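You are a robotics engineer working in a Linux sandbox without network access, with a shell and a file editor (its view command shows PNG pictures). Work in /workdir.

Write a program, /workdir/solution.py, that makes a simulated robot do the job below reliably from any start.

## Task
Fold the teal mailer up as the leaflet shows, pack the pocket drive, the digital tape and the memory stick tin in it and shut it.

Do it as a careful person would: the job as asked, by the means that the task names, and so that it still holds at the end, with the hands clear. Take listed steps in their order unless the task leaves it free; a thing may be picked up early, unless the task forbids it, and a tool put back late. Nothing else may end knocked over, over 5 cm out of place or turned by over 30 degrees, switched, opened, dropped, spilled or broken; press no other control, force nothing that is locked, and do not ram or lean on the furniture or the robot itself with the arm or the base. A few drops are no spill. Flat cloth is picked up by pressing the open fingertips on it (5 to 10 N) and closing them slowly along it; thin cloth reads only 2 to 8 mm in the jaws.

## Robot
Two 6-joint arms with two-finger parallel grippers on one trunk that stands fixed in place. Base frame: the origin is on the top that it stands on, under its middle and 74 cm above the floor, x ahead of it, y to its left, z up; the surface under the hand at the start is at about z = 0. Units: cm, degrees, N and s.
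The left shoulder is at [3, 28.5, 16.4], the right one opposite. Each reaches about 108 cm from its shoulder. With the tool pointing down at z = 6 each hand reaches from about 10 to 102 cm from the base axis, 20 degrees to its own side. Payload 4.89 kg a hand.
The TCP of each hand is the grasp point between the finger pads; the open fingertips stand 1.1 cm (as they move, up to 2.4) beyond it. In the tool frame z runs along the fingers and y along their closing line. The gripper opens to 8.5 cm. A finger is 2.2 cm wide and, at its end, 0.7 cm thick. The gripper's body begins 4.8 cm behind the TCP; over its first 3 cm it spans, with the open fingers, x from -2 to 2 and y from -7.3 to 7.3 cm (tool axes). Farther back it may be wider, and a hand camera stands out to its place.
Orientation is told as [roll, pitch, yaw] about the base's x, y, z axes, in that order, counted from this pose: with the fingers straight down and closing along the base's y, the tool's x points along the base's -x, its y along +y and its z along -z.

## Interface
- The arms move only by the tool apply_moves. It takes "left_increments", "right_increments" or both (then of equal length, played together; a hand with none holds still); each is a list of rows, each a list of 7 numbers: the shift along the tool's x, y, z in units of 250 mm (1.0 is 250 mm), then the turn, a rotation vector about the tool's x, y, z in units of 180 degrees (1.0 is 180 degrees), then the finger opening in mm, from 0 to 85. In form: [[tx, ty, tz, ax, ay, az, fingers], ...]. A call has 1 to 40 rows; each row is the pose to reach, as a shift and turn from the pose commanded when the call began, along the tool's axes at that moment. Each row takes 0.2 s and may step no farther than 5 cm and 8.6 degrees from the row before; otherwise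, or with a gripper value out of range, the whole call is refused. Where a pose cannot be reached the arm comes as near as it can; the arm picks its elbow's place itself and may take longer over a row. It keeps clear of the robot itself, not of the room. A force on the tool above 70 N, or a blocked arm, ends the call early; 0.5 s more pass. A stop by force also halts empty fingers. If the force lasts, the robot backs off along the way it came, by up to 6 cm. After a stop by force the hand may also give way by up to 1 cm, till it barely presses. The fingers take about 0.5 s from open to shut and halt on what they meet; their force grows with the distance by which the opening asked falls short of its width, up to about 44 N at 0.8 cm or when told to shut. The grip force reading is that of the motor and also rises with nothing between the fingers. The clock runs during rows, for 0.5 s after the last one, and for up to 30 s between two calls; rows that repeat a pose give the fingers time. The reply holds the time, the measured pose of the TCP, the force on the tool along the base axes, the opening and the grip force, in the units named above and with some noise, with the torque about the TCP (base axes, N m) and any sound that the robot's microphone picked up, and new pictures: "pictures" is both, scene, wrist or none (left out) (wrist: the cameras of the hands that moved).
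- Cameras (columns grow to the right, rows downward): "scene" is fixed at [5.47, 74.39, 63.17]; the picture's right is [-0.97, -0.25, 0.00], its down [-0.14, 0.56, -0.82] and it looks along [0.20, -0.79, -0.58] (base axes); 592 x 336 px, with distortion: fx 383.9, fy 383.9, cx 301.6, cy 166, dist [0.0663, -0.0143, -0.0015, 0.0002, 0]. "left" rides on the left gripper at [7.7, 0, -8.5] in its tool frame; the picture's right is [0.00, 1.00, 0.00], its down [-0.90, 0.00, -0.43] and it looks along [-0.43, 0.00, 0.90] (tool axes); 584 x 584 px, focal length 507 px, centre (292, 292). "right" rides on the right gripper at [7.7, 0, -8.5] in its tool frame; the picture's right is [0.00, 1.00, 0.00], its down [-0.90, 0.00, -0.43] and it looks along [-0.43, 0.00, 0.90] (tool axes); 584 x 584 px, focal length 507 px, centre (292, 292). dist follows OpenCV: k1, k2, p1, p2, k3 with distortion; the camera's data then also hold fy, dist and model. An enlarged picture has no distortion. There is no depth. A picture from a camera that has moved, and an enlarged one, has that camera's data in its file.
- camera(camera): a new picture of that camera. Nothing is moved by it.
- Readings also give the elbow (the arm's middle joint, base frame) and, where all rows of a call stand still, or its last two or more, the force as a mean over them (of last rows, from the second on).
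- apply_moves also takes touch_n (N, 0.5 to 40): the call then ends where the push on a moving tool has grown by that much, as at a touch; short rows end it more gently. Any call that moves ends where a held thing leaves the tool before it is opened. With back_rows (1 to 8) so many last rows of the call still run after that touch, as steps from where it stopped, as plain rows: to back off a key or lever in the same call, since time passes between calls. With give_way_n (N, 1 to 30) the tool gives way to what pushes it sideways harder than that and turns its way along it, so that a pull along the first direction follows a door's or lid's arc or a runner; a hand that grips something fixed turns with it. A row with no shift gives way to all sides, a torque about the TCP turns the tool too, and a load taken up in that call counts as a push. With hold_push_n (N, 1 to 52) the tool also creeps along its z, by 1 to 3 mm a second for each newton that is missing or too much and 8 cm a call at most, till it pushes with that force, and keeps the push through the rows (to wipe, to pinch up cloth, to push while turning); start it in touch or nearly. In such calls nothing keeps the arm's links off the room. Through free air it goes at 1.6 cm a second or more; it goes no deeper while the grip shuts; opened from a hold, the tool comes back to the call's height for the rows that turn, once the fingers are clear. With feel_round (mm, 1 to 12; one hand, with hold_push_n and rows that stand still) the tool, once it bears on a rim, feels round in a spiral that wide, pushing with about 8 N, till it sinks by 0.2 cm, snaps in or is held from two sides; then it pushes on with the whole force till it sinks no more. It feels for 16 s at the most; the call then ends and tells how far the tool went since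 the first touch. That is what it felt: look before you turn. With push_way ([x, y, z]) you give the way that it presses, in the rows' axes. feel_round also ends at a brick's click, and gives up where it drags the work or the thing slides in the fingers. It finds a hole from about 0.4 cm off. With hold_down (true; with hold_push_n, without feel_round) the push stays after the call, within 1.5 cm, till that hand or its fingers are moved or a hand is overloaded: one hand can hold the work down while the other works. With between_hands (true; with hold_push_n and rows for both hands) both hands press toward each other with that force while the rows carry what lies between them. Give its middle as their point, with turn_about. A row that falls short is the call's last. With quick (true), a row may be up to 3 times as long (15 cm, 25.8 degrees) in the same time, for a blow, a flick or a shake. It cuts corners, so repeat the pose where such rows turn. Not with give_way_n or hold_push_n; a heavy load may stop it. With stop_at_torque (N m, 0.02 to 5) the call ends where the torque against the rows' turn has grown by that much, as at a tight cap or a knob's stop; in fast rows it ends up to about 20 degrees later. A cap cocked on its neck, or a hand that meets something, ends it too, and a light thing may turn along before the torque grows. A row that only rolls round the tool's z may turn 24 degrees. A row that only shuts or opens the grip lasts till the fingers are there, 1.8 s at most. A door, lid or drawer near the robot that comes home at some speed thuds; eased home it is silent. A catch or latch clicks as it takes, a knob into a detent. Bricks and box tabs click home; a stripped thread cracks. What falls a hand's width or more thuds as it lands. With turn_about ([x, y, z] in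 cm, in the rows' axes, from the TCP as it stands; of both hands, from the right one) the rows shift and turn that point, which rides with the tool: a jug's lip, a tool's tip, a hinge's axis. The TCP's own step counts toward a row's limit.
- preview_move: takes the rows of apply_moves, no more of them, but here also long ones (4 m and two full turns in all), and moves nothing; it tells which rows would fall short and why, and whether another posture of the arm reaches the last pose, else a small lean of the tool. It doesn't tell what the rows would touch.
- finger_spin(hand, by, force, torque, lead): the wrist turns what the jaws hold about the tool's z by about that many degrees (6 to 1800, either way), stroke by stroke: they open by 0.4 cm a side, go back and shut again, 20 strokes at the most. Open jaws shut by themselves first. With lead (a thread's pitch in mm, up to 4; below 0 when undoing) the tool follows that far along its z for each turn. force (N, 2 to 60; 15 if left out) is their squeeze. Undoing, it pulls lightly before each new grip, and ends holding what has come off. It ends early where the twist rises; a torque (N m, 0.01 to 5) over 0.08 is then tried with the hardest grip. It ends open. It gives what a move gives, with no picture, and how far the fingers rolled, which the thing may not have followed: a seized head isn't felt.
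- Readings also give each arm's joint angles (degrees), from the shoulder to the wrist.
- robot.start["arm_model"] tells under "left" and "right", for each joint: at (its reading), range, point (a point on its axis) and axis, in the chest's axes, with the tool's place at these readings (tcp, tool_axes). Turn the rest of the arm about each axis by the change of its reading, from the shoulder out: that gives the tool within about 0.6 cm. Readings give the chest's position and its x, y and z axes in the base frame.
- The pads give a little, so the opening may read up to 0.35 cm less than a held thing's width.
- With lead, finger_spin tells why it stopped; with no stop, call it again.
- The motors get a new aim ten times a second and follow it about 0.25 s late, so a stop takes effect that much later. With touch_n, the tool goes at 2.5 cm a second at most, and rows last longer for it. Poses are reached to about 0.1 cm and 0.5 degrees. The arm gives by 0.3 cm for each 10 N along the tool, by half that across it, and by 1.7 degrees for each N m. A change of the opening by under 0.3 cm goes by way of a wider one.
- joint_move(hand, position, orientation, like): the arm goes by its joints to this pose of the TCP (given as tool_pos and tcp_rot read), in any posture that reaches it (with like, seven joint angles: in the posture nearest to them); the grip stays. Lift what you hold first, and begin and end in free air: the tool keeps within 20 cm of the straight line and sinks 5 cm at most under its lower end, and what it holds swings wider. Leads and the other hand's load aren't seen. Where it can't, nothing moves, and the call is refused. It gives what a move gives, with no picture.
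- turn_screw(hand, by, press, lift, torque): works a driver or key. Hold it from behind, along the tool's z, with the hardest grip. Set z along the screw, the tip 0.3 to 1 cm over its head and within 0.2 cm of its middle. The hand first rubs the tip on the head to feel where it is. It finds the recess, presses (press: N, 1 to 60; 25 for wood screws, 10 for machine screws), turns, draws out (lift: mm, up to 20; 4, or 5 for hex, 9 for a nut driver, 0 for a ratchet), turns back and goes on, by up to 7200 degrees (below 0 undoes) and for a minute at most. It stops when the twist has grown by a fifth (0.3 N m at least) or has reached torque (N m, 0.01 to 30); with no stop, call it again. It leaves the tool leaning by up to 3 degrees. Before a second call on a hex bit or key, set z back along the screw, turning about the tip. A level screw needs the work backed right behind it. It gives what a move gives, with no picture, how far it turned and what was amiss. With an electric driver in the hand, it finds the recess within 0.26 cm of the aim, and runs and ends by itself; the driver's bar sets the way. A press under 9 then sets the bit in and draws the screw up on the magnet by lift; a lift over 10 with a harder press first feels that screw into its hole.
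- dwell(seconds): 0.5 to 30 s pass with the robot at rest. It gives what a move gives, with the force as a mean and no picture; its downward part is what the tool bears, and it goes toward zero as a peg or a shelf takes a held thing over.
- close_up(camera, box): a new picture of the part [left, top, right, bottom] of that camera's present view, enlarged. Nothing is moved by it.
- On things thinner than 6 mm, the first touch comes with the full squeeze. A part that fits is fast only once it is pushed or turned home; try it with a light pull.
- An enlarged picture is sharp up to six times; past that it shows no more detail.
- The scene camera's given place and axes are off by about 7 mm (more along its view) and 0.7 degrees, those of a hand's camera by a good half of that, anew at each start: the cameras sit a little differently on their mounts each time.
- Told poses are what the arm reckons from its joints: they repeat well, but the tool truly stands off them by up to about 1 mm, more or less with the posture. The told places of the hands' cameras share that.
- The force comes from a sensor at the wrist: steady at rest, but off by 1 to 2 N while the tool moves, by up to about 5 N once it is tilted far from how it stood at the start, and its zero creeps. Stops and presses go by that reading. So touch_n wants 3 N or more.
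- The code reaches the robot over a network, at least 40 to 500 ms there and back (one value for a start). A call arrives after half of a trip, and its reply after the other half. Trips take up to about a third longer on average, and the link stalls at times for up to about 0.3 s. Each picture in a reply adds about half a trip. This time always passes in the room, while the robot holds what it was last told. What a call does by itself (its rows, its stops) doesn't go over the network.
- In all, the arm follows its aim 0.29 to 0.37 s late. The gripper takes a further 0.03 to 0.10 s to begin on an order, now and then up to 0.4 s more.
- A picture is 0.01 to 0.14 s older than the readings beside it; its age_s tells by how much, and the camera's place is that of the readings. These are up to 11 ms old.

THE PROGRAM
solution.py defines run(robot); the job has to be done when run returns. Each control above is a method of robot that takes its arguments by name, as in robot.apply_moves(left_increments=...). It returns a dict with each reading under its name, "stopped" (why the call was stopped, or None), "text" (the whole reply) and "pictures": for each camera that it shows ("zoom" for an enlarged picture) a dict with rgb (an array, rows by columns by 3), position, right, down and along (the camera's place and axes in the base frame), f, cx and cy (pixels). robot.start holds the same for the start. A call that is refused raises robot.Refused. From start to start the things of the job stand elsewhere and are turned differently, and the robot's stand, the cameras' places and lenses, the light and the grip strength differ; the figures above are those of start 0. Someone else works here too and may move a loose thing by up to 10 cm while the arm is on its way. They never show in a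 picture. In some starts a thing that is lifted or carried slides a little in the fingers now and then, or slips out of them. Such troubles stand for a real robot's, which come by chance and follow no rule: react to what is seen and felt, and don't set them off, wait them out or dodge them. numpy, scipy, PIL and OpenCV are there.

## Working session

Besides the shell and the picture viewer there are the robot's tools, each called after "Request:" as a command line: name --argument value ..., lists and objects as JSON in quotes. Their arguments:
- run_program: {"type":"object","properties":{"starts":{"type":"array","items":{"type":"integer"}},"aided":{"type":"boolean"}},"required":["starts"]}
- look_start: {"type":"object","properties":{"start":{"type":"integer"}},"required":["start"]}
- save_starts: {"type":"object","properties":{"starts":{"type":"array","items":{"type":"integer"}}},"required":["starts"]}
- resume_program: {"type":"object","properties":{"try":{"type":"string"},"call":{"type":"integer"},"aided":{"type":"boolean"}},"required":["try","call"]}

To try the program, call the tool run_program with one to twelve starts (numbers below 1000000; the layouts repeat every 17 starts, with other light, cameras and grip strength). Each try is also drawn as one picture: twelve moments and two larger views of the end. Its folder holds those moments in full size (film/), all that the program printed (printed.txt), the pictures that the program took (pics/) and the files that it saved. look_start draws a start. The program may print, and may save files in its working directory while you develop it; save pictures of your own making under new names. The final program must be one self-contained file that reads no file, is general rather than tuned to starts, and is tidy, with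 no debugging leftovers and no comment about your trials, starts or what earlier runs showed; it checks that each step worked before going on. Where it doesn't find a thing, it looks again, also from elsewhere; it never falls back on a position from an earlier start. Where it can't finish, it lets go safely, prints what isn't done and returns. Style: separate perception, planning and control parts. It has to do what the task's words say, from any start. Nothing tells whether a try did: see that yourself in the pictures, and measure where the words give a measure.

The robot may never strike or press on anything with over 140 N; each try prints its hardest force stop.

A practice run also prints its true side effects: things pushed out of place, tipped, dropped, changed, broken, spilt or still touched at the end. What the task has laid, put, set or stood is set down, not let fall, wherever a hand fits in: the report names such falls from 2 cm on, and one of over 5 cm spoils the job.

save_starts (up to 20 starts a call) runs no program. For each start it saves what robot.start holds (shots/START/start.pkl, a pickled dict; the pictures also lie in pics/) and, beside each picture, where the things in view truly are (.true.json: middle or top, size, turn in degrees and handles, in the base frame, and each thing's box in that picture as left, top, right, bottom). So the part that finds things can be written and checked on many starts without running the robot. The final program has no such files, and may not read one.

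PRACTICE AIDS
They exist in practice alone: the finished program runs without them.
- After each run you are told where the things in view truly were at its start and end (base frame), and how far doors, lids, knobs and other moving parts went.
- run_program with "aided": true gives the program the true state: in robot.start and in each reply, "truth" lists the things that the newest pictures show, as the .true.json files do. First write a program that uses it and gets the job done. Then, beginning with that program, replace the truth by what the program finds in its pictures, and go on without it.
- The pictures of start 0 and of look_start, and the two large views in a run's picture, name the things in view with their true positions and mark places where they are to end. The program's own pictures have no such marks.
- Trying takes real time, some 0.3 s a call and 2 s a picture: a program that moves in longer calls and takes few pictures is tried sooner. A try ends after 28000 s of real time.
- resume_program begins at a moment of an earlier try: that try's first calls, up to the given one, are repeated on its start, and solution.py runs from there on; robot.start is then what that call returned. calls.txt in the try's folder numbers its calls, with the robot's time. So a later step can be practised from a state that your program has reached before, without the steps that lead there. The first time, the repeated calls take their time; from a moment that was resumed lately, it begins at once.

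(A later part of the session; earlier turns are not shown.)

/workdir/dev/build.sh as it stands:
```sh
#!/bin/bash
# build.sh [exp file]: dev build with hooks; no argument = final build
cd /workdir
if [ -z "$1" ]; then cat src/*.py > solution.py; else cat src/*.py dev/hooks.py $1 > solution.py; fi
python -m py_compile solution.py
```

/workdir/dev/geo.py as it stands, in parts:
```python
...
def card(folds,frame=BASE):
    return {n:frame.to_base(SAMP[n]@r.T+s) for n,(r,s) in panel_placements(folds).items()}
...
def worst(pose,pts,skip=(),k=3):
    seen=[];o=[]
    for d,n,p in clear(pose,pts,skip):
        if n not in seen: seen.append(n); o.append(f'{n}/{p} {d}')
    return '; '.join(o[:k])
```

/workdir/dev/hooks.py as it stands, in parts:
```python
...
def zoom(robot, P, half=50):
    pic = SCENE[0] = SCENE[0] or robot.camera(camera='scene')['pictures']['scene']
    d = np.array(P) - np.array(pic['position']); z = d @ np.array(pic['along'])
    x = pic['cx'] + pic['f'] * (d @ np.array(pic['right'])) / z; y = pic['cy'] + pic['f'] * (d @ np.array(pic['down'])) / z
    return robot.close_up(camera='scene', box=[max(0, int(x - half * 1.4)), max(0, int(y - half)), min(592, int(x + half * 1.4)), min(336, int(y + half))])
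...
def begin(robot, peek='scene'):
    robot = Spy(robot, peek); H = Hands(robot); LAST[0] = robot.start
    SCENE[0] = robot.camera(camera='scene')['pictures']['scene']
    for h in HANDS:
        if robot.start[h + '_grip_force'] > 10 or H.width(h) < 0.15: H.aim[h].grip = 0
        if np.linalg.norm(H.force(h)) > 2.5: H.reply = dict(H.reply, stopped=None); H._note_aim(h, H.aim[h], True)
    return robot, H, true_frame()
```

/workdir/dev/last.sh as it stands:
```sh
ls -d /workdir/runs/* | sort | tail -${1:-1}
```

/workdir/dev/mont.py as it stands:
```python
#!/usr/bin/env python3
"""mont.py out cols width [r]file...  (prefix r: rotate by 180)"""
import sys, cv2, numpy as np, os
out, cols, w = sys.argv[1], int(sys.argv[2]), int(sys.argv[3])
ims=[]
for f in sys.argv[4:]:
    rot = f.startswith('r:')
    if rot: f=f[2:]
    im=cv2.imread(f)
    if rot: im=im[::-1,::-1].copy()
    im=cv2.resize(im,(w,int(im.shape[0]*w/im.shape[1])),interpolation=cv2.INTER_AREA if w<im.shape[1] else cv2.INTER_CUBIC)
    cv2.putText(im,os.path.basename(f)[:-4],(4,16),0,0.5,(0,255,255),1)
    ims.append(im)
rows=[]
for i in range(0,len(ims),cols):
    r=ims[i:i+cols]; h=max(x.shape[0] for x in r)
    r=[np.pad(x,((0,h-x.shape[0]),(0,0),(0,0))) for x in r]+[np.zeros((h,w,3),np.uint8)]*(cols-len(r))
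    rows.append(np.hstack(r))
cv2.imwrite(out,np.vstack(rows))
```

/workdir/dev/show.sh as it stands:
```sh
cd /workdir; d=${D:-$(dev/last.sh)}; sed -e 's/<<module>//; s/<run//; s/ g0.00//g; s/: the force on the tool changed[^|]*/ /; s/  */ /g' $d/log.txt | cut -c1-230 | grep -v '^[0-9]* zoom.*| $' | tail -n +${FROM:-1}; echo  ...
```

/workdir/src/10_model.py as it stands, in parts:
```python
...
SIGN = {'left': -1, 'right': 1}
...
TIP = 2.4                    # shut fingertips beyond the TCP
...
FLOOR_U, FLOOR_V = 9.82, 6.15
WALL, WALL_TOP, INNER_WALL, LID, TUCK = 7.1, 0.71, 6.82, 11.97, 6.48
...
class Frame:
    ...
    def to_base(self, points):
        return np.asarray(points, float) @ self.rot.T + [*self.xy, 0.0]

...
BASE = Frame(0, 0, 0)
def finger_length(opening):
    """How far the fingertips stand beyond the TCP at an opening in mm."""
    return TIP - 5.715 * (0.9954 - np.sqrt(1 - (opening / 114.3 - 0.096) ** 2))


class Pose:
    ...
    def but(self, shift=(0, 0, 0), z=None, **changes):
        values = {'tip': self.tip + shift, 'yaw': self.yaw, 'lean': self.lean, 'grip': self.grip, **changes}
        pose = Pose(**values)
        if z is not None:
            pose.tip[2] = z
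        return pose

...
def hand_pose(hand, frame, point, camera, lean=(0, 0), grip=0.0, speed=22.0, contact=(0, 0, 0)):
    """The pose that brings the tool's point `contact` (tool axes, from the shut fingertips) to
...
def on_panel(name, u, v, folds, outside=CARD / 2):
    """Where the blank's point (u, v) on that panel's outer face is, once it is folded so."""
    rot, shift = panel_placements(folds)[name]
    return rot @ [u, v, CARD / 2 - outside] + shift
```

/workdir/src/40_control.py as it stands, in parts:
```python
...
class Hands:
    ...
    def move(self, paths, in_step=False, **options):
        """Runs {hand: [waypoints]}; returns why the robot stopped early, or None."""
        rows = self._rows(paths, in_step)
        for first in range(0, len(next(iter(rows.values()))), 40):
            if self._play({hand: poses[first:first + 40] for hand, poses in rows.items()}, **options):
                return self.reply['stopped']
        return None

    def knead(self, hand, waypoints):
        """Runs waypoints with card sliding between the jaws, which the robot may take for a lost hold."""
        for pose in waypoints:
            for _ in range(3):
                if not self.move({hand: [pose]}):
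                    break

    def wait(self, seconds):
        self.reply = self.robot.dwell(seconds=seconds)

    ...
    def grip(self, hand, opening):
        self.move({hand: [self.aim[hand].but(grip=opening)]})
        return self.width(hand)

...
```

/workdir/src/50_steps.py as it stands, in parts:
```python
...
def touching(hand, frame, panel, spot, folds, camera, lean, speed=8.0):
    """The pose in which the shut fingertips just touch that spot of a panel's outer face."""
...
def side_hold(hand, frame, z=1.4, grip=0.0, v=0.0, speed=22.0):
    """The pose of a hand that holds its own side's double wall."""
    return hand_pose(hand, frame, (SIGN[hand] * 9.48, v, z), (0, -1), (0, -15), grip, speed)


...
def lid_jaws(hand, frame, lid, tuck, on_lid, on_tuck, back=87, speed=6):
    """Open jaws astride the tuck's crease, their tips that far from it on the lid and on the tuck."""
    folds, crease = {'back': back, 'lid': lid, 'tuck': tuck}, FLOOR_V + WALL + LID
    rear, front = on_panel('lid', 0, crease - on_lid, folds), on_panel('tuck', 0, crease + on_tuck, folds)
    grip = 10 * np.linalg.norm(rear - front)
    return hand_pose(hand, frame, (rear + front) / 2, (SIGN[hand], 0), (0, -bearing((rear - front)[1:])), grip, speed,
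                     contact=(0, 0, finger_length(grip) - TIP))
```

View /workdir/tmp/m.png

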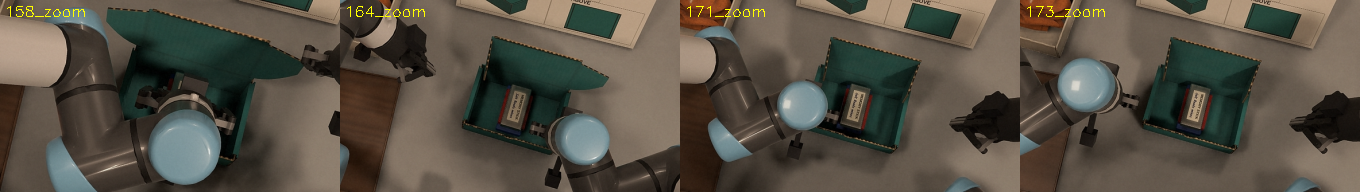

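```bash
cd /workdir && cp dev/exp.py dev/exp_pack.py
cat > dev/exp.py <<'E'
def run(robot):
    robot, H, F = begin(robot)
    h, o = 'left', 'right'; s = -1
    END = FLOOR_V + WALL + LID + TUCK
    def edge(t, lid, up=0, speed=4):
        p = on_panel('tuck', 0, END, {'back': 85.7, 'lid': lid, 'tuck': t})
        return hand_pose(h, F, p + (0, np.interp(t, (60, 95), (0, 0.3)), up), (0, -1), (0, -12), speed=speed)
    H.move({h: [H.aim[h].but(z=29, grip=0), edge(29.4, -4.7, 4, 22)], o: [side_hold(o, F, 12, 30, -5).but(F.rot @ (6, 0, 0)), side_hold(o, F, 10, 30, -4.7), side_hold(o, F, 4, 30, -3.2, 10)]})
    H.move({o: [side_hold(o, F, 4, 5, -3.2)] * 3, h: [edge(29.4, -4.7, 0.3, 8)]})
    H.move({h: [edge(40, -4.7), edge(50, -4)]})
    H.move({h: [edge(62, -3), edge(75, -2)]})
    H.move({h: [edge(88, -1), edge(100, 0)]})
    H.move({h: [edge(108, 0)]})
    zoom(robot, F.to_base((0, 0, 12)), 60)
    H.move({h: [edge(t, 0, 0.5, 8) for t in (90, 70, 50)] + [edge(50, 0, 4, 10)]})
    back = touching(o, F, 'back', (0, FLOOR_V + 1.5), {'back': 85}, (0, 1), (15, 38))
    J = lambda *a, **k: lid_jaws(h, F, *a, **k)
    H.move({o: [side_hold(o, F, 4, 25, -3.2)] * 2 + [side_hold(o, F, 10, 25, -4.7), side_hold(o, F, 11, 0, -5).but(F.rot @ (11, 0, 0)), back.but(F.rot @ (19, 2, 3)), back.but(F.rot @ (0, 2, 0)), back.but(speed=4)]})
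    H.move({h: [J(-8, 40, 1, 6).but(z=28), J(-10, 45, 1, 6).but((0, 0, 1.5))]})
    H.move({h: [J(-5, 54, 1, 5.2), J(-3, 65, 1.3, 5), J(0, 75, 1.5, 4.8)]})
    zoom(robot, F.to_base((0, 0, 12)), 60)
    H.knead(h, [J(2, 90, 2, 4.5), J(5, 108, 2.5, 4.5), J(20, 108, 3, 4.5), J(40, 108, 3.5, 4.5), J(56, 108, 4, 4.3)])
    zoom(robot, F.to_base((0, 0, 8)), 50)
    H.knead(h, [J(67, 108, 4, 4.0)])
    def top(lid, lean, grip, speed=4):
        p = on_panel('lid', 0, FLOOR_V + WALL + LID - 4, {'back': 87, 'lid': lid})
        return hand_pose(h, F, p, (s, 0), (0, lean), grip, speed, contact=(0, -s * grip / 20, finger_length(grip) - TIP))
    H.knead(h, [top(68, -18, 62), top(70, -5, 72)])
    H.move({h: [top(80, 8, 72), top(90, 12, 72), top(95, 12, 72, 1)]})
    H.wait(4)
    zoom(robot, F.to_base((0, 0, 8)), 50)
    H.move({h: [top(90, 12, 72, 2), top(80, 12, 72), top(70, 12, 72), top(50, 0, 72).but(F.rot @ (-20, 0, 3))], o: [back.but(F.rot @ (3, 3, 0)), back.but(F.rot @ (18, 3, 5))]})
    H.wait(5)
    zoom(robot, F.to_base((0, 0, 8)), 40)
E
dev/build.sh dev/exp.py; cat > tmp/t.py <<'E'
import sys; sys.path.insert(0,'dev')
from geo import *
p=hand_pose('left',BASE,(0,0,0),(-1,0),(0,0),60,contact=(0,3,0)); print(p.tip)
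E
python tmp/t.py
```

```text
[ 0. -3.  0.]
```

Request:
resume_program --try "028_start7" --call 137 --aided true

```text
start 7: the program crashed; ended at 390 s after 10 calls; force stops 0; side effects: none; picture: runs/029_start7/film.png
truly, at the start (base frame, cm): teal mailer middle [19.6, -12.7, 0.2], turned -78.0 degrees; pocket drive middle [7.8, 25.3, 1.3], turned -84.0 degrees; teal mailer inside top [20.0, -12.6, 0.3], turned -78.0 degrees; digital tape middle [16.4, 26.2, 1.3], turned -84.0 degrees; memory stick tin middle [24.7, 27.0, 1.4], turned -84.0 degrees; leaflet middle [62.0, -7.1, 13.3], turned -89.0 degrees; teal mailer tuck flap middle [47.3, -6.5, 0.2], turned to -0.0 degrees (shut 90.0, open 0.0); teal mailer left lid wing middle [35.9, 2.6, 0.2], turned to 0.0 degrees (shut 90.0, open 0.0); orange t-shirt middle [48.0, 38.9, 4.0], its own corners (two of the hem, then the upper outer ends) [[47.6, 30.8, 0.7], [45.7, 38.4, 0.6], [57.8, 40.5, 0.6], [40.7, 32.8, 0.8]], the middle of its top edge [53.3, 48.1, 0.7], 17% lying open; teal mailer lid middle [38.4, -8.5, 0.2], turned to -0.0 degrees (shut 90.0, open 0.0); shirt basket middle [49.0, 38.0, 3.0], turned -90.0 degrees; teal mailer left back ear middle [26.3, 1.4, 0.2], turned to 0.0 degrees (shut 90.0, open 0.0); teal mailer right lid wing middle [40.8, -19.6, 0.2], turned to 0.0 degrees (shut 90.0, open 0.0); teal mailer back wall middle [29.1, -10.6, 0.2], turned to -0.0 degrees (shut 90.0, open 0.0); teal mailer right back ear middle [31.6, -22.6, 0.2], turned to 0.0 degrees (shut 90.0, open 0.0); teal mailer left outer wall middle [16.7, 0.4, 0.2], turned to 0.0 degrees (shut 90.0, open 0.0)
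truly, at the end (base frame, cm): teal mailer middle [29.9, -6.0, 0.2], turned -90.0 degrees; pocket drive middle [30.6, -5.8, 1.1], turned -180.0 degrees; digital tape middle [30.4, -6.0, 2.7], turned -180.0 degrees; memory stick tin middle [30.4, -5.9, 4.4], turned -180.0 degrees; teal mailer tuck flap middle [34.6, -6.0, 21.2], turned to 54.1 degrees (shut 90.0, open 0.0); teal mailer right back ear middle [33.5, -15.5, 3.8], turned to 89.5 degrees (shut 90.0, open 0.0); teal mailer right wall top middle [29.9, -15.5, 7.3], turned to 84.2 degrees (shut 90.0, open 0.0); teal mailer right lid wing middle [34.2, -14.4, 13.4], turned to 95.9 degrees (shut 90.0, open 0.0); teal mailer right outer wall middle [29.9, -15.8, 3.7], turned to 89.6 degrees (shut 90.0, open 0.0); teal mailer right inner wall middle [29.9, -15.1, 3.8], turned to 95.2 degrees (shut 90.0, open 0.0); teal mailer lid middle [36.8, -6.0, 13.2], turned to 1.5 degrees (shut 90.0, open 0.0); teal mailer back wall middle [36.3, -6.0, 3.7], turned to 85.7 degrees (shut 90.0, open 0.0); teal mailer left wall top middle [29.8, 3.5, 7.3], turned to 88.1 degrees (shut 90.0, open 0.0); teal mailer front wall middle [23.4, -6.0, 3.7], turned to 84.4 degrees (shut 90.0, open 0.0); teal mailer left inner wall middle [29.8, 3.1, 3.8], turned to 91.3 degrees (shut 90.0, open 0.0); teal mailer left outer wall middle [29.8, 3.9, 3.7], turned to 89.6 degrees (shut 90.0, open 0.0)
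truly, parts that move: teal mailer tuck flap turns from 90 (shut) to 0 (open) degrees: -0 at the start, -0 to 107 on the way, 54.1 at the end; teal mailer left lid wing turns from 90 (shut) to 0 (open) degrees: 0 at the start, 0 to 166.6 on the way, 96.3 at the end; teal mailer lid turns from 90 (shut) to 0 (open) degrees: -0 at the start, -4.7 to 3.6 on the way, 1.5 at the end; teal mailer left back ear turns from 90 (shut) to 0 (open) degrees: 0 at the start, 0 to 0 on the way, 0 at the end; teal mailer right lid wing turns from 90 (shut) to 0 (open) degrees: 0 at the start, 0 to 165.5 on the way, 95.9 at the end; teal mailer back wall turns from 90 (shut) to 0 (open) degrees: -0 at the start, -0 to 85.7 on the way, 85.7 at the end; teal mailer right back ear turns from 90 (shut) to 0 (open) degrees: 0 at the start, 0 to 89.5 on the way, 89.5 at the end; teal mailer left outer wall turns from 90 (shut) to 0 (open) degrees: 0 at the start, 0 to 89.8 on the way, 89.6 at the end
Traceback (most recent call last):
  File "solution.py", line 601, in run
    H.move({o: [side_hold(o, F, 4, 25, -3.2)] * 2 + [side_hold(o, F, 10, 25, -4.7), side_hold(o, F, 11, 0, -5).but(F.rot @ (11, 0, 0)), back.but(F.rot @ (19, 2, 3)), back.but(F.rot @ (0, 2, 0)), back.but(speed=4)]})
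    ~~~~~~^^^^^^^^^^^^^^^^^^^^^^^^^^^^^^^^^^^^^^^^^^^^^^^^^^^^^^^^^^^^^^^^^^^^^^^^^^^^^^^^^^^^^^^^^^^^^^^^^^^^^^^^^^^^^^^^^^^^^^^^^^^^^^^^^^^^^^^^^^^^^^^^^^^^^^^^^^^^^^^^^^^^^^^^^^^^^^^^^^^^^^^^^^^^^^^^^^^^^^^^^^^^^
  File "solution.py", line 263, in move
    if self._play({hand: poses[first:first + 40] for hand, poses in rows.items()}, **options):
       ~~~~~~~~~~^^^^^^^^^^^^^^^^^^^^^^^^^^^^^^^^^^^^^^^^^^^^^^^^^^^^^^^^^^^^^^^^^^^^^^^^^^^^
  File "solution.py", line 256, in _play
    raise Failure('a hand could not get where it had to go')
<run_path>.Failure: a hand could not get where it had to go
```

```bash
cd /workdir && dev/show.sh 3 450 2>/dev/null | sed -E 's/ (drive|tape|tin)\[[^]]*\] y-?[0-9]+ t[0-9]+//g'
```

```text
start M[29.8, -6.0, 0.2] y-90 t0 F=84 lfe=90 rfe=90 lo=90 lt=88 li=91 ro=90 rt=86 ri=94 lw=96 rw=96
1 begin None | 
2 run 373.1 L(-0.0 6.5 29.11) f(0 0 1) R(9.5 -3.2 4.03) g3.00 f(0 -1 1) | B=86 T=29
3 run 374.4 L(-0.0 6.4 25.37) f(0 0 1) R(9.5 -3.3 4.03) g0.95 f(0 0 1) | M[29.9, -6.0, 0.2] y-90 t0
4 run 375.9 L(0.0 4.1 24.12) f(1 0 4) | T=48
5 run 377.7 L(0.0 2.0 21.72) f(0 -1 4) | T=72
6 run 379.2 L(-0.0 1.3 18.66) f(0 -1 3) | T=99
7 run 380.4 L(0.0 1.4 17.85) f(1 -1 4) | T=107
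8 zoom None | L=4
9 run 382.8 L(0.0 3.0 27.68) f(1 0 1) | L=2 T=54
10 run 389.7 R(19.0 8.4 4.88) f(1 1 -1) right hand out of reach, approached as far as the arm can: row 30 (row 30: joint 6 at its end (1 is at the sho | 
/workdir/runs/029_start7
147 389.7 s apply_moves
```

```bash
cd /workdir && cp dev/exp.py dev/exp_close.py; grep '^10 ' runs/029_start7/log.txt; python - <<'E'
import pickle
for s in (0,7):
  d=pickle.load(open(f'shots/{s}/start.pkl','rb'))
  for h in ('left','right'):
    m=d['arm_model'][h]
    if s==7 or h=='left':
      for k,v in m.items():
        if isinstance(v,list) and isinstance(v[0],dict):
            for j in v: print(h,j)
        else: print(h,k,v)
E
```

```text
10 run<<module> 389.7 R(19.0 8.4 4.88) g0.00 f(1 1 -1) right hand out of reach, approached as far as the arm can: row 30 (row 30: joint 6 at its end (1 is at the sho | 
left at [12.57, 4.09, 0.0, 97.88, 102.06, 89.97, 12.58]
left range [[-170.0, 170.0], [-95.0, 112.0], [0.0, 0.0], [2.0, 164.0], [-66.0, 273.0], [-170.0, 170.0], [-175.0, 175.0]]
left point [[6.0, 42.0, 0.0], [3.0, 28.53, 0.0], [3.0, 28.53, 0.0], [8.81, 40.66, 42.4], [46.24, 32.31, 34.26], [43.47, 19.92, 34.26], [53.25, 17.73, 24.28]]
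left axis [[0.0, 0.0, -1.0], [0.2176, 0.976, 0.0], [0.0, 0.0, 0.0], [0.2176, 0.976, 0.0], [-0.2176, -0.976, 0.0], [0.976, -0.2176, 0.0016], [-0.0015, 0.0008, 1.0]]
left slides [False, False, False, False, False, False, False]
left tcp [53.27, 17.72, 10.08]
left tool_axes [[-1.0, -0.0003, -0.0015], [-0.0003, 1.0, -0.0008], [0.0015, -0.0008, -1.0]]
left at [-16.87, -4.18, 0.0, 100.62, 96.49, 89.99, -16.9]
left range [[-170.0, 170.0], [-95.0, 112.0], [0.0, 0.0], [2.0, 164.0], [-66.0, 273.0], [-170.0, 170.0], [-175.0, 175.0]]
left point [[6.0, 42.0, 0.0], [10.0, 28.79, 0.0], [10.0, 28.79, 0.0], [3.24, 40.43, 42.39], [40.51, 51.73, 37.99], [44.2, 39.58, 37.99], [53.78, 42.48, 28.0]]
left axis [[0.0, 0.0, -1.0], [-0.2902, 0.957, 0.0], [0.0, 0.0, 0.0], [-0.2902, 0.957, 0.0], [0.2902, -0.957, 0.0], [0.957, 0.2902, 0.0008], [-0.0008, 0.0, 1.0]]
left slides [False, False, False, False, False, False, False]
left tcp [53.79, 42.48, 13.79]
left tool_axes [[-1.0, 0.0006, -0.0008], [0.0006, 1.0, 0.0], [0.0008, 0.0, -1.0]]
right at [33.26, 14.05, 0.0, 90.01, 104.03, 89.98, 33.22]
right range [[-170.0, 170.0], [-95.0, 112.0], [0.0, 0.0], [2.0, 164.0], [-66.0, 273.0], [-170.0, 170.0], [-175.0, 175.0]]
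right point [[6.0, -42.0, 0.0], [-1.57, -30.46, 0.0], [-1.57, -30.46, 0.0], [14.24, -35.76, 41.23], [46.04, -14.9, 31.71], [39.07, -4.28, 31.71], [47.43, 1.2, 21.71]]
right axis [[0.0, 0.0, 1.0], [-0.5485, 0.8362, 0.0], [0.0, 0.0, 0.0], [-0.5485, 0.8362, 0.0], [0.5485, -0.8362, 0.0], [-0.8362, -0.5485, 0.0005], [-0.0006, 0.0001, -1.0]]
right slides [False, False, False, False, False, False, False]
right tcp [47.42, 1.2, 7.5]
right tool_axes [[-1.0, -0.0007, 0.0006], [-0.0007, 1.0, 0.0001], [-0.0006, 0.0001, -1.0]]
```

```bash
cd /workdir && python - <<'E'
s=open('dev/exp_close.py').read()
a=s.index('    def edge('); b=s.index("    back = touching")
s=s[:a]+s[b:]
s=s.replace("(0, 1), (15, 38))","(0.7, 0.7), (22, 38))")
open('dev/exp.py','w').write(s)
E
cat > tmp/t.py <<'E'
import sys; sys.path.insert(0,'dev')
from geo import *
BOX={'back':85,'front':85,'tuck':54,'lid':-5,**{f'{s} {p}':90 for s in SIGN for p in('outer','top','inner','front ear','back ear','wing')}}
b=touching('right', BASE, 'back', (0, FLOOR_V + 1.5), {'back': 85},(0.7, 0.7), (22, 38))
print(worst(b,card(BOX),('back',)))
E
python tmp/t.py; dev/build.sh dev/exp.py
```

```text
lid/links 0.4; back/links 0.59; floor/pad 1.44
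```

Request:
resume_program --try "029_start7" --call 146 --aided true

```text
start 7: the program ran to its end; ended at 422 s after 20 calls; force stops 0; side effects: none; picture: runs/030_start7/film.png
truly, at the start (base frame, cm): teal mailer middle [19.6, -12.7, 0.2], turned -78.0 degrees; pocket drive middle [7.8, 25.3, 1.3], turned -84.0 degrees; teal mailer inside top [20.0, -12.6, 0.3], turned -78.0 degrees; digital tape middle [16.4, 26.2, 1.3], turned -84.0 degrees; memory stick tin middle [24.7, 27.0, 1.4], turned -84.0 degrees; leaflet middle [62.0, -7.1, 13.3], turned -89.0 degrees; teal mailer tuck flap middle [47.3, -6.5, 0.2], turned to -0.0 degrees (shut 90.0, open 0.0); teal mailer left lid wing middle [35.9, 2.6, 0.2], turned to 0.0 degrees (shut 90.0, open 0.0); orange t-shirt middle [48.0, 38.9, 4.0], its own corners (two of the hem, then the upper outer ends) [[47.6, 30.8, 0.7], [45.7, 38.4, 0.6], [57.8, 40.5, 0.6], [40.7, 32.8, 0.8]], the middle of its top edge [53.3, 48.1, 0.7], 17% lying open; teal mailer lid middle [38.4, -8.5, 0.2], turned to -0.0 degrees (shut 90.0, open 0.0); shirt basket middle [49.0, 38.0, 3.0], turned -90.0 degrees; teal mailer left back ear middle [26.3, 1.4, 0.2], turned to 0.0 degrees (shut 90.0, open 0.0); teal mailer right lid wing middle [40.8, -19.6, 0.2], turned to 0.0 degrees (shut 90.0, open 0.0); teal mailer back wall middle [29.1, -10.6, 0.2], turned to -0.0 degrees (shut 90.0, open 0.0); teal mailer right back ear middle [31.6, -22.6, 0.2], turned to 0.0 degrees (shut 90.0, open 0.0); teal mailer left outer wall middle [16.7, 0.4, 0.2], turned to 0.0 degrees (shut 90.0, open 0.0)
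truly, at the end (base frame, cm): teal mailer middle [29.8, -5.8, 0.2], turned -90.0 degrees; pocket drive middle [30.5, -5.6, 1.1], turned 180.0 degrees; digital tape middle [30.3, -5.8, 2.7], turned 180.0 degrees; memory stick tin middle [30.5, -5.7, 4.4], turned -180.0 degrees; teal mailer right back ear middle [33.0, -15.3, 3.5], turned to 89.6 degrees (shut 90.0, open 0.0); teal mailer left lid wing middle [29.4, 2.7, 8.7], turned to 96.1 degrees (shut 90.0, open 0.0); teal mailer left wall top middle [29.9, 3.8, 7.3], turned to 87.6 degrees (shut 90.0, open 0.0); teal mailer right wall top middle [29.7, -15.3, 7.3], turned to 83.6 degrees (shut 90.0, open 0.0); teal mailer right outer wall middle [29.7, -15.6, 3.7], turned to 89.6 degrees (shut 90.0, open 0.0); teal mailer right inner wall middle [29.7, -14.9, 3.8], turned to 95.8 degrees (shut 90.0, open 0.0); teal mailer right lid wing middle [29.3, -14.2, 8.7], turned to 95.7 degrees (shut 90.0, open 0.0); teal mailer left front ear middle [26.1, 3.8, 3.8], turned to 89.5 degrees (shut 90.0, open 0.0); teal mailer left outer wall middle [29.9, 4.1, 3.7], turned to 89.6 degrees (shut 90.0, open 0.0); teal mailer left inner wall middle [29.8, 3.4, 3.8], turned to 91.8 degrees (shut 90.0, open 0.0); teal mailer right front ear middle [26.0, -15.3, 3.8], turned to 89.5 degrees (shut 90.0, open 0.0); teal mailer back wall middle [35.9, -5.8, 3.7], turned to 91.1 degrees (shut 90.0, open 0.0)
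truly, parts that move: teal mailer tuck flap turns from 90 (shut) to 0 (open) degrees: -0 at the start, -0 to 107 on the way, 51.1 at the end; teal mailer left lid wing turns from 90 (shut) to 0 (open) degrees: 0 at the start, 0 to 96.3 on the way, 96.1 at the end; teal mailer lid turns from 90 (shut) to 0 (open) degrees: -0 at the start, -1.4 to 84.8 on the way, 84.8 at the end; teal mailer left back ear turns from 90 (shut) to 0 (open) degrees: 0 at the start, 0 to 0 on the way, 0 at the end; teal mailer right lid wing turns from 90 (shut) to 0 (open) degrees: 0 at the start, 0 to 95.9 on the way, 95.7 at the end; teal mailer back wall turns from 90 (shut) to 0 (open) degrees: -0 at the start, -0 to 91.1 on the way, 91.1 at the end; teal mailer right back ear turns from 90 (shut) to 0 (open) degrees: 0 at the start, 0 to 89.6 on the way, 89.6 at the end; teal mailer left outer wall turns from 90 (shut) to 0 (open) degrees: 0 at the start, 0 to 89.6 on the way, 89.6 at the end
```

```bash
cd /workdir && dev/show.sh 4 340 2>/dev/null | sed -E 's/ (drive|tape|tin)\[[^]]*\] y-?[0-9]+ t[0-9]+//g'
```

```text
start M[29.9, -6.0, 0.2] y-90 t0 F=84 B=86 L=2 T=54 lfe=90 rfe=90 rbe=90 li=91 ro=90 rt=85 ri=95 rw=96
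1 begin None | 
2 run 390.4 R(0.0 7.5 1.49) f(0 1 0) | lo=90 lt=88
3 run 394.8 L(0.0 7.0 22.22) g6.92 f(0 0 0) | lw=96
4 run 396.7 L(-0.0 4.8 18.96) g5.65 f(1 1 1) | L=4 T=68
6 knead 397.9 L(0.0 4.4 18.12) g5.15 f(-1 0 2) | T=86
7 knead 399.1 L(0.0 4.1 17.16) g4.67 f(3 1 3) | L=8 T=104
8 knead 400.4 L(0.0 1.7 15.89) g4.85 f(2 0 3) rf(0 2 -1) | L=20 T=106
9 knead 401.9 L(0.0 -0.9 13.52) g5.20 f(0 0 5) | L=38
10 knead 403.2 L(-0.0 -2.1 11.15) g5.20 f(1 -1 5) | L=54
12 knead 404.4 L(0.1 -2.7 9.55) g5.05 f(0 0 5) | M[30.0, -5.9, 0.2] y-90 t0 L=66
13 knead 405.7 L(0.1 -3.4 9.34) g6.25 f(0 1 2) | B=87 T=85
14 knead 406.8 L(0.1 -4.3 9.44) g7.28 f(-1 1 2) | L=68 T=61
15 run 409.1 L(0.0 -4.9 7.34) g7.47 f(-1 4 7) | M[29.9, -6.0, 0.2] y-90 t0 B=91 L=85 T=39 rt=84
16 wait 413.7 lf(0 4 7) | M[29.8, -6.0, 0.2] y-90 t0
18 run 416.7 L(-19.8 -2.7 14.92) g7.25 f(0 0 0) R(18.2 10.5 6.50) f(0 1 0) | M[29.8, -5.8, 0.2] y-90 t0 T=51
19 wait 422.3 | 
/workdir/runs/030_start7
166 422.4 s close_up
```

```bash
cd /workdir; ls -la . src dev runs
```

```text
.:
total 84
drwxr-xr-x 10 agent agent  4096 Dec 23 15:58 .
drwxr-xr-x 22 root  root   4096 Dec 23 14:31 ..
drwxr-xr-x  2 agent agent  4096 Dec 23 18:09 __pycache__
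drwxr-xr-x  2 agent agent  4096 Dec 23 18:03 dev
drwxr-xr-x  2 agent agent  4096 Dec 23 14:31 pics
drwxr-xr-x 39 agent agent  4096 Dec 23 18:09 runs
drwxr-xr-x 24 agent agent  4096 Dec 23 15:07 shots
-rw-r--r--  1 agent agent 29641 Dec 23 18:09 solution.py
drwxr-xr-x  2 agent agent  4096 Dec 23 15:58 src
drwxr-xr-x  3 agent agent  4096 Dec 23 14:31 start0
drwxr-xr-x  2 agent agent  4096 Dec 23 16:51 tmp

dev:
total 88
drwxr-xr-x  2 agent agent 4096 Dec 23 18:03 .
drwxr-xr-x 10 agent agent 4096 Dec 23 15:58 ..
-rwxr-xr-x  1 agent agent  229 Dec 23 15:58 build.sh
-rw-r--r--  1 agent agent 1526 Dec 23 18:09 exp.py
-rw-r--r--  1 agent agent 2318 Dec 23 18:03 exp_close.py
-rw-r--r--  1 agent agent 1231 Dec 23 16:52 exp_full.py
-rw-r--r--  1 agent agent 2162 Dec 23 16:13 exp_lid.py
-rw-r--r--  1 agent agent 2413 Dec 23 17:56 exp_pack.py
-rw-r--r--  1 agent agent 1880 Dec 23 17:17 exp_roll.py
-rw-r--r--  1 agent agent 3107 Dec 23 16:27 exp_side.py
-rw-r--r--  1 agent agent 2618 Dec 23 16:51 geo.py
-rw-r--r--  1 agent agent 4708 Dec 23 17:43 hooks.py
-rwxr-xr-x  1 agent agent   45 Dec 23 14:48 last.sh
-rw-r--r--  1 agent agent 1950 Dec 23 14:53 lib0.py
-rw-r--r--  1 agent agent 2741 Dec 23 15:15 lib1.py
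-rwxr-xr-x  1 agent agent  794 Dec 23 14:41 mont.py
-rw-r--r--  1 agent agent 1233 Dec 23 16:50 mosaic.py
-rw-r--r--  1 agent agent 1659 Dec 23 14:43 ortho.py
-rw-r--r--  1 agent agent 1527 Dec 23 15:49 plan_view.py
-rwxr-xr-x  1 agent agent  311 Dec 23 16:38 show.sh
-rw-r--r--  1 agent agent  420 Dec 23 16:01 views.py

runs:
total 156
drwxr-xr-x 39 agent agent 4096 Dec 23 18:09 .
drwxr-xr-x 10 agent agent 4096 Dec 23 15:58 ..
drwxr-xr-x  4 agent agent 4096 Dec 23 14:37 002_start16
drwxr-xr-x  4 agent agent 4096 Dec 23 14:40 003_start16
drwxr-xr-x  4 agent agent 4096 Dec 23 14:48 004_start13
drwxr-xr-x  4 agent agent 4096 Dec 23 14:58 005_start13
drwxr-xr-x  4 agent agent 4096 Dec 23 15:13 007_start13
drwxr-xr-x  4 agent agent 4096 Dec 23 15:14 007_start30
drwxr-xr-x  4 agent agent 4096 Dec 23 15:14 007_start47
drwxr-xr-x  4 agent agent 4096 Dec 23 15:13 007_start64
drwxr-xr-x  4 agent agent 4096 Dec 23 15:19 008_start13
drwxr-xr-x  4 agent agent 4096 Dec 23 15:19 008_start30
drwxr-xr-x  4 agent agent 4096 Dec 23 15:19 008_start47
drwxr-xr-x  4 agent agent 4096 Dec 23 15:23 009_start13
drwxr-xr-x  4 agent agent 4096 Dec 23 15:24 009_start30
drwxr-xr-x  4 agent agent 4096 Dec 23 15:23 009_start47
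drwxr-xr-x  4 agent agent 4096 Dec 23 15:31 010_start47
drwxr-xr-x  4 agent agent 4096 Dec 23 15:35 011_start47
drwxr-xr-x  4 agent agent 4096 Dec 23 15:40 012_start1
drwxr-xr-x  3 agent agent 4096 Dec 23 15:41 013_start1
drwxr-xr-x  4 agent agent 4096 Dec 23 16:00 014_start1
drwxr-xr-x  4 agent agent 4096 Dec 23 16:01 014_start6
drwxr-xr-x  4 agent agent 4096 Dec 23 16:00 014_start7
drwxr-xr-x  4 agent agent 4096 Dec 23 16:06 015_start7
drwxr-xr-x  4 agent agent 4096 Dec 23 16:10 016_start7
drwxr-xr-x  4 agent agent 4096 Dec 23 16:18 017_start7
drwxr-xr-x  4 agent agent 4096 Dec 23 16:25 018_start7
drwxr-xr-x  4 agent agent 4096 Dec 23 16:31 019_start7
drwxr-xr-x  4 agent agent 4096 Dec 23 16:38 020_start7
drwxr-xr-x  4 agent agent 4096 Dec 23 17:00 021_start7
drwxr-xr-x  4 agent agent 4096 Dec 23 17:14 022_start7
drwxr-xr-x  4 agent agent 4096 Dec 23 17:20 023_start7
drwxr-xr-x  4 agent agent 4096 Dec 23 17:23 024_start7
drwxr-xr-x  4 agent agent 4096 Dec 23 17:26 025_start7
drwxr-xr-x  4 agent agent 4096 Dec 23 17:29 026_start7
drwxr-xr-x  4 agent agent 4096 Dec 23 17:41 027_start7
drwxr-xr-x  4 agent agent 4096 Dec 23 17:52 028_start7
drwxr-xr-x  4 agent agent 4096 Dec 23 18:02 029_start7
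drwxr-xr-x  4 agent agent 4096 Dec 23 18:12 030_start7

src:
total 36
drwxr-xr-x  2 agent agent  4096 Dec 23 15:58 .
drwxr-xr-x 10 agent agent  4096 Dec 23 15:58 ..
-rw-r--r--  1 agent agent  7025 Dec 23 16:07 10_model.py
-rw-r--r--  1 agent agent  5186 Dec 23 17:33 40_control.py
-rw-r--r--  1 agent agent 11196 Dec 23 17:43 50_steps.py
```

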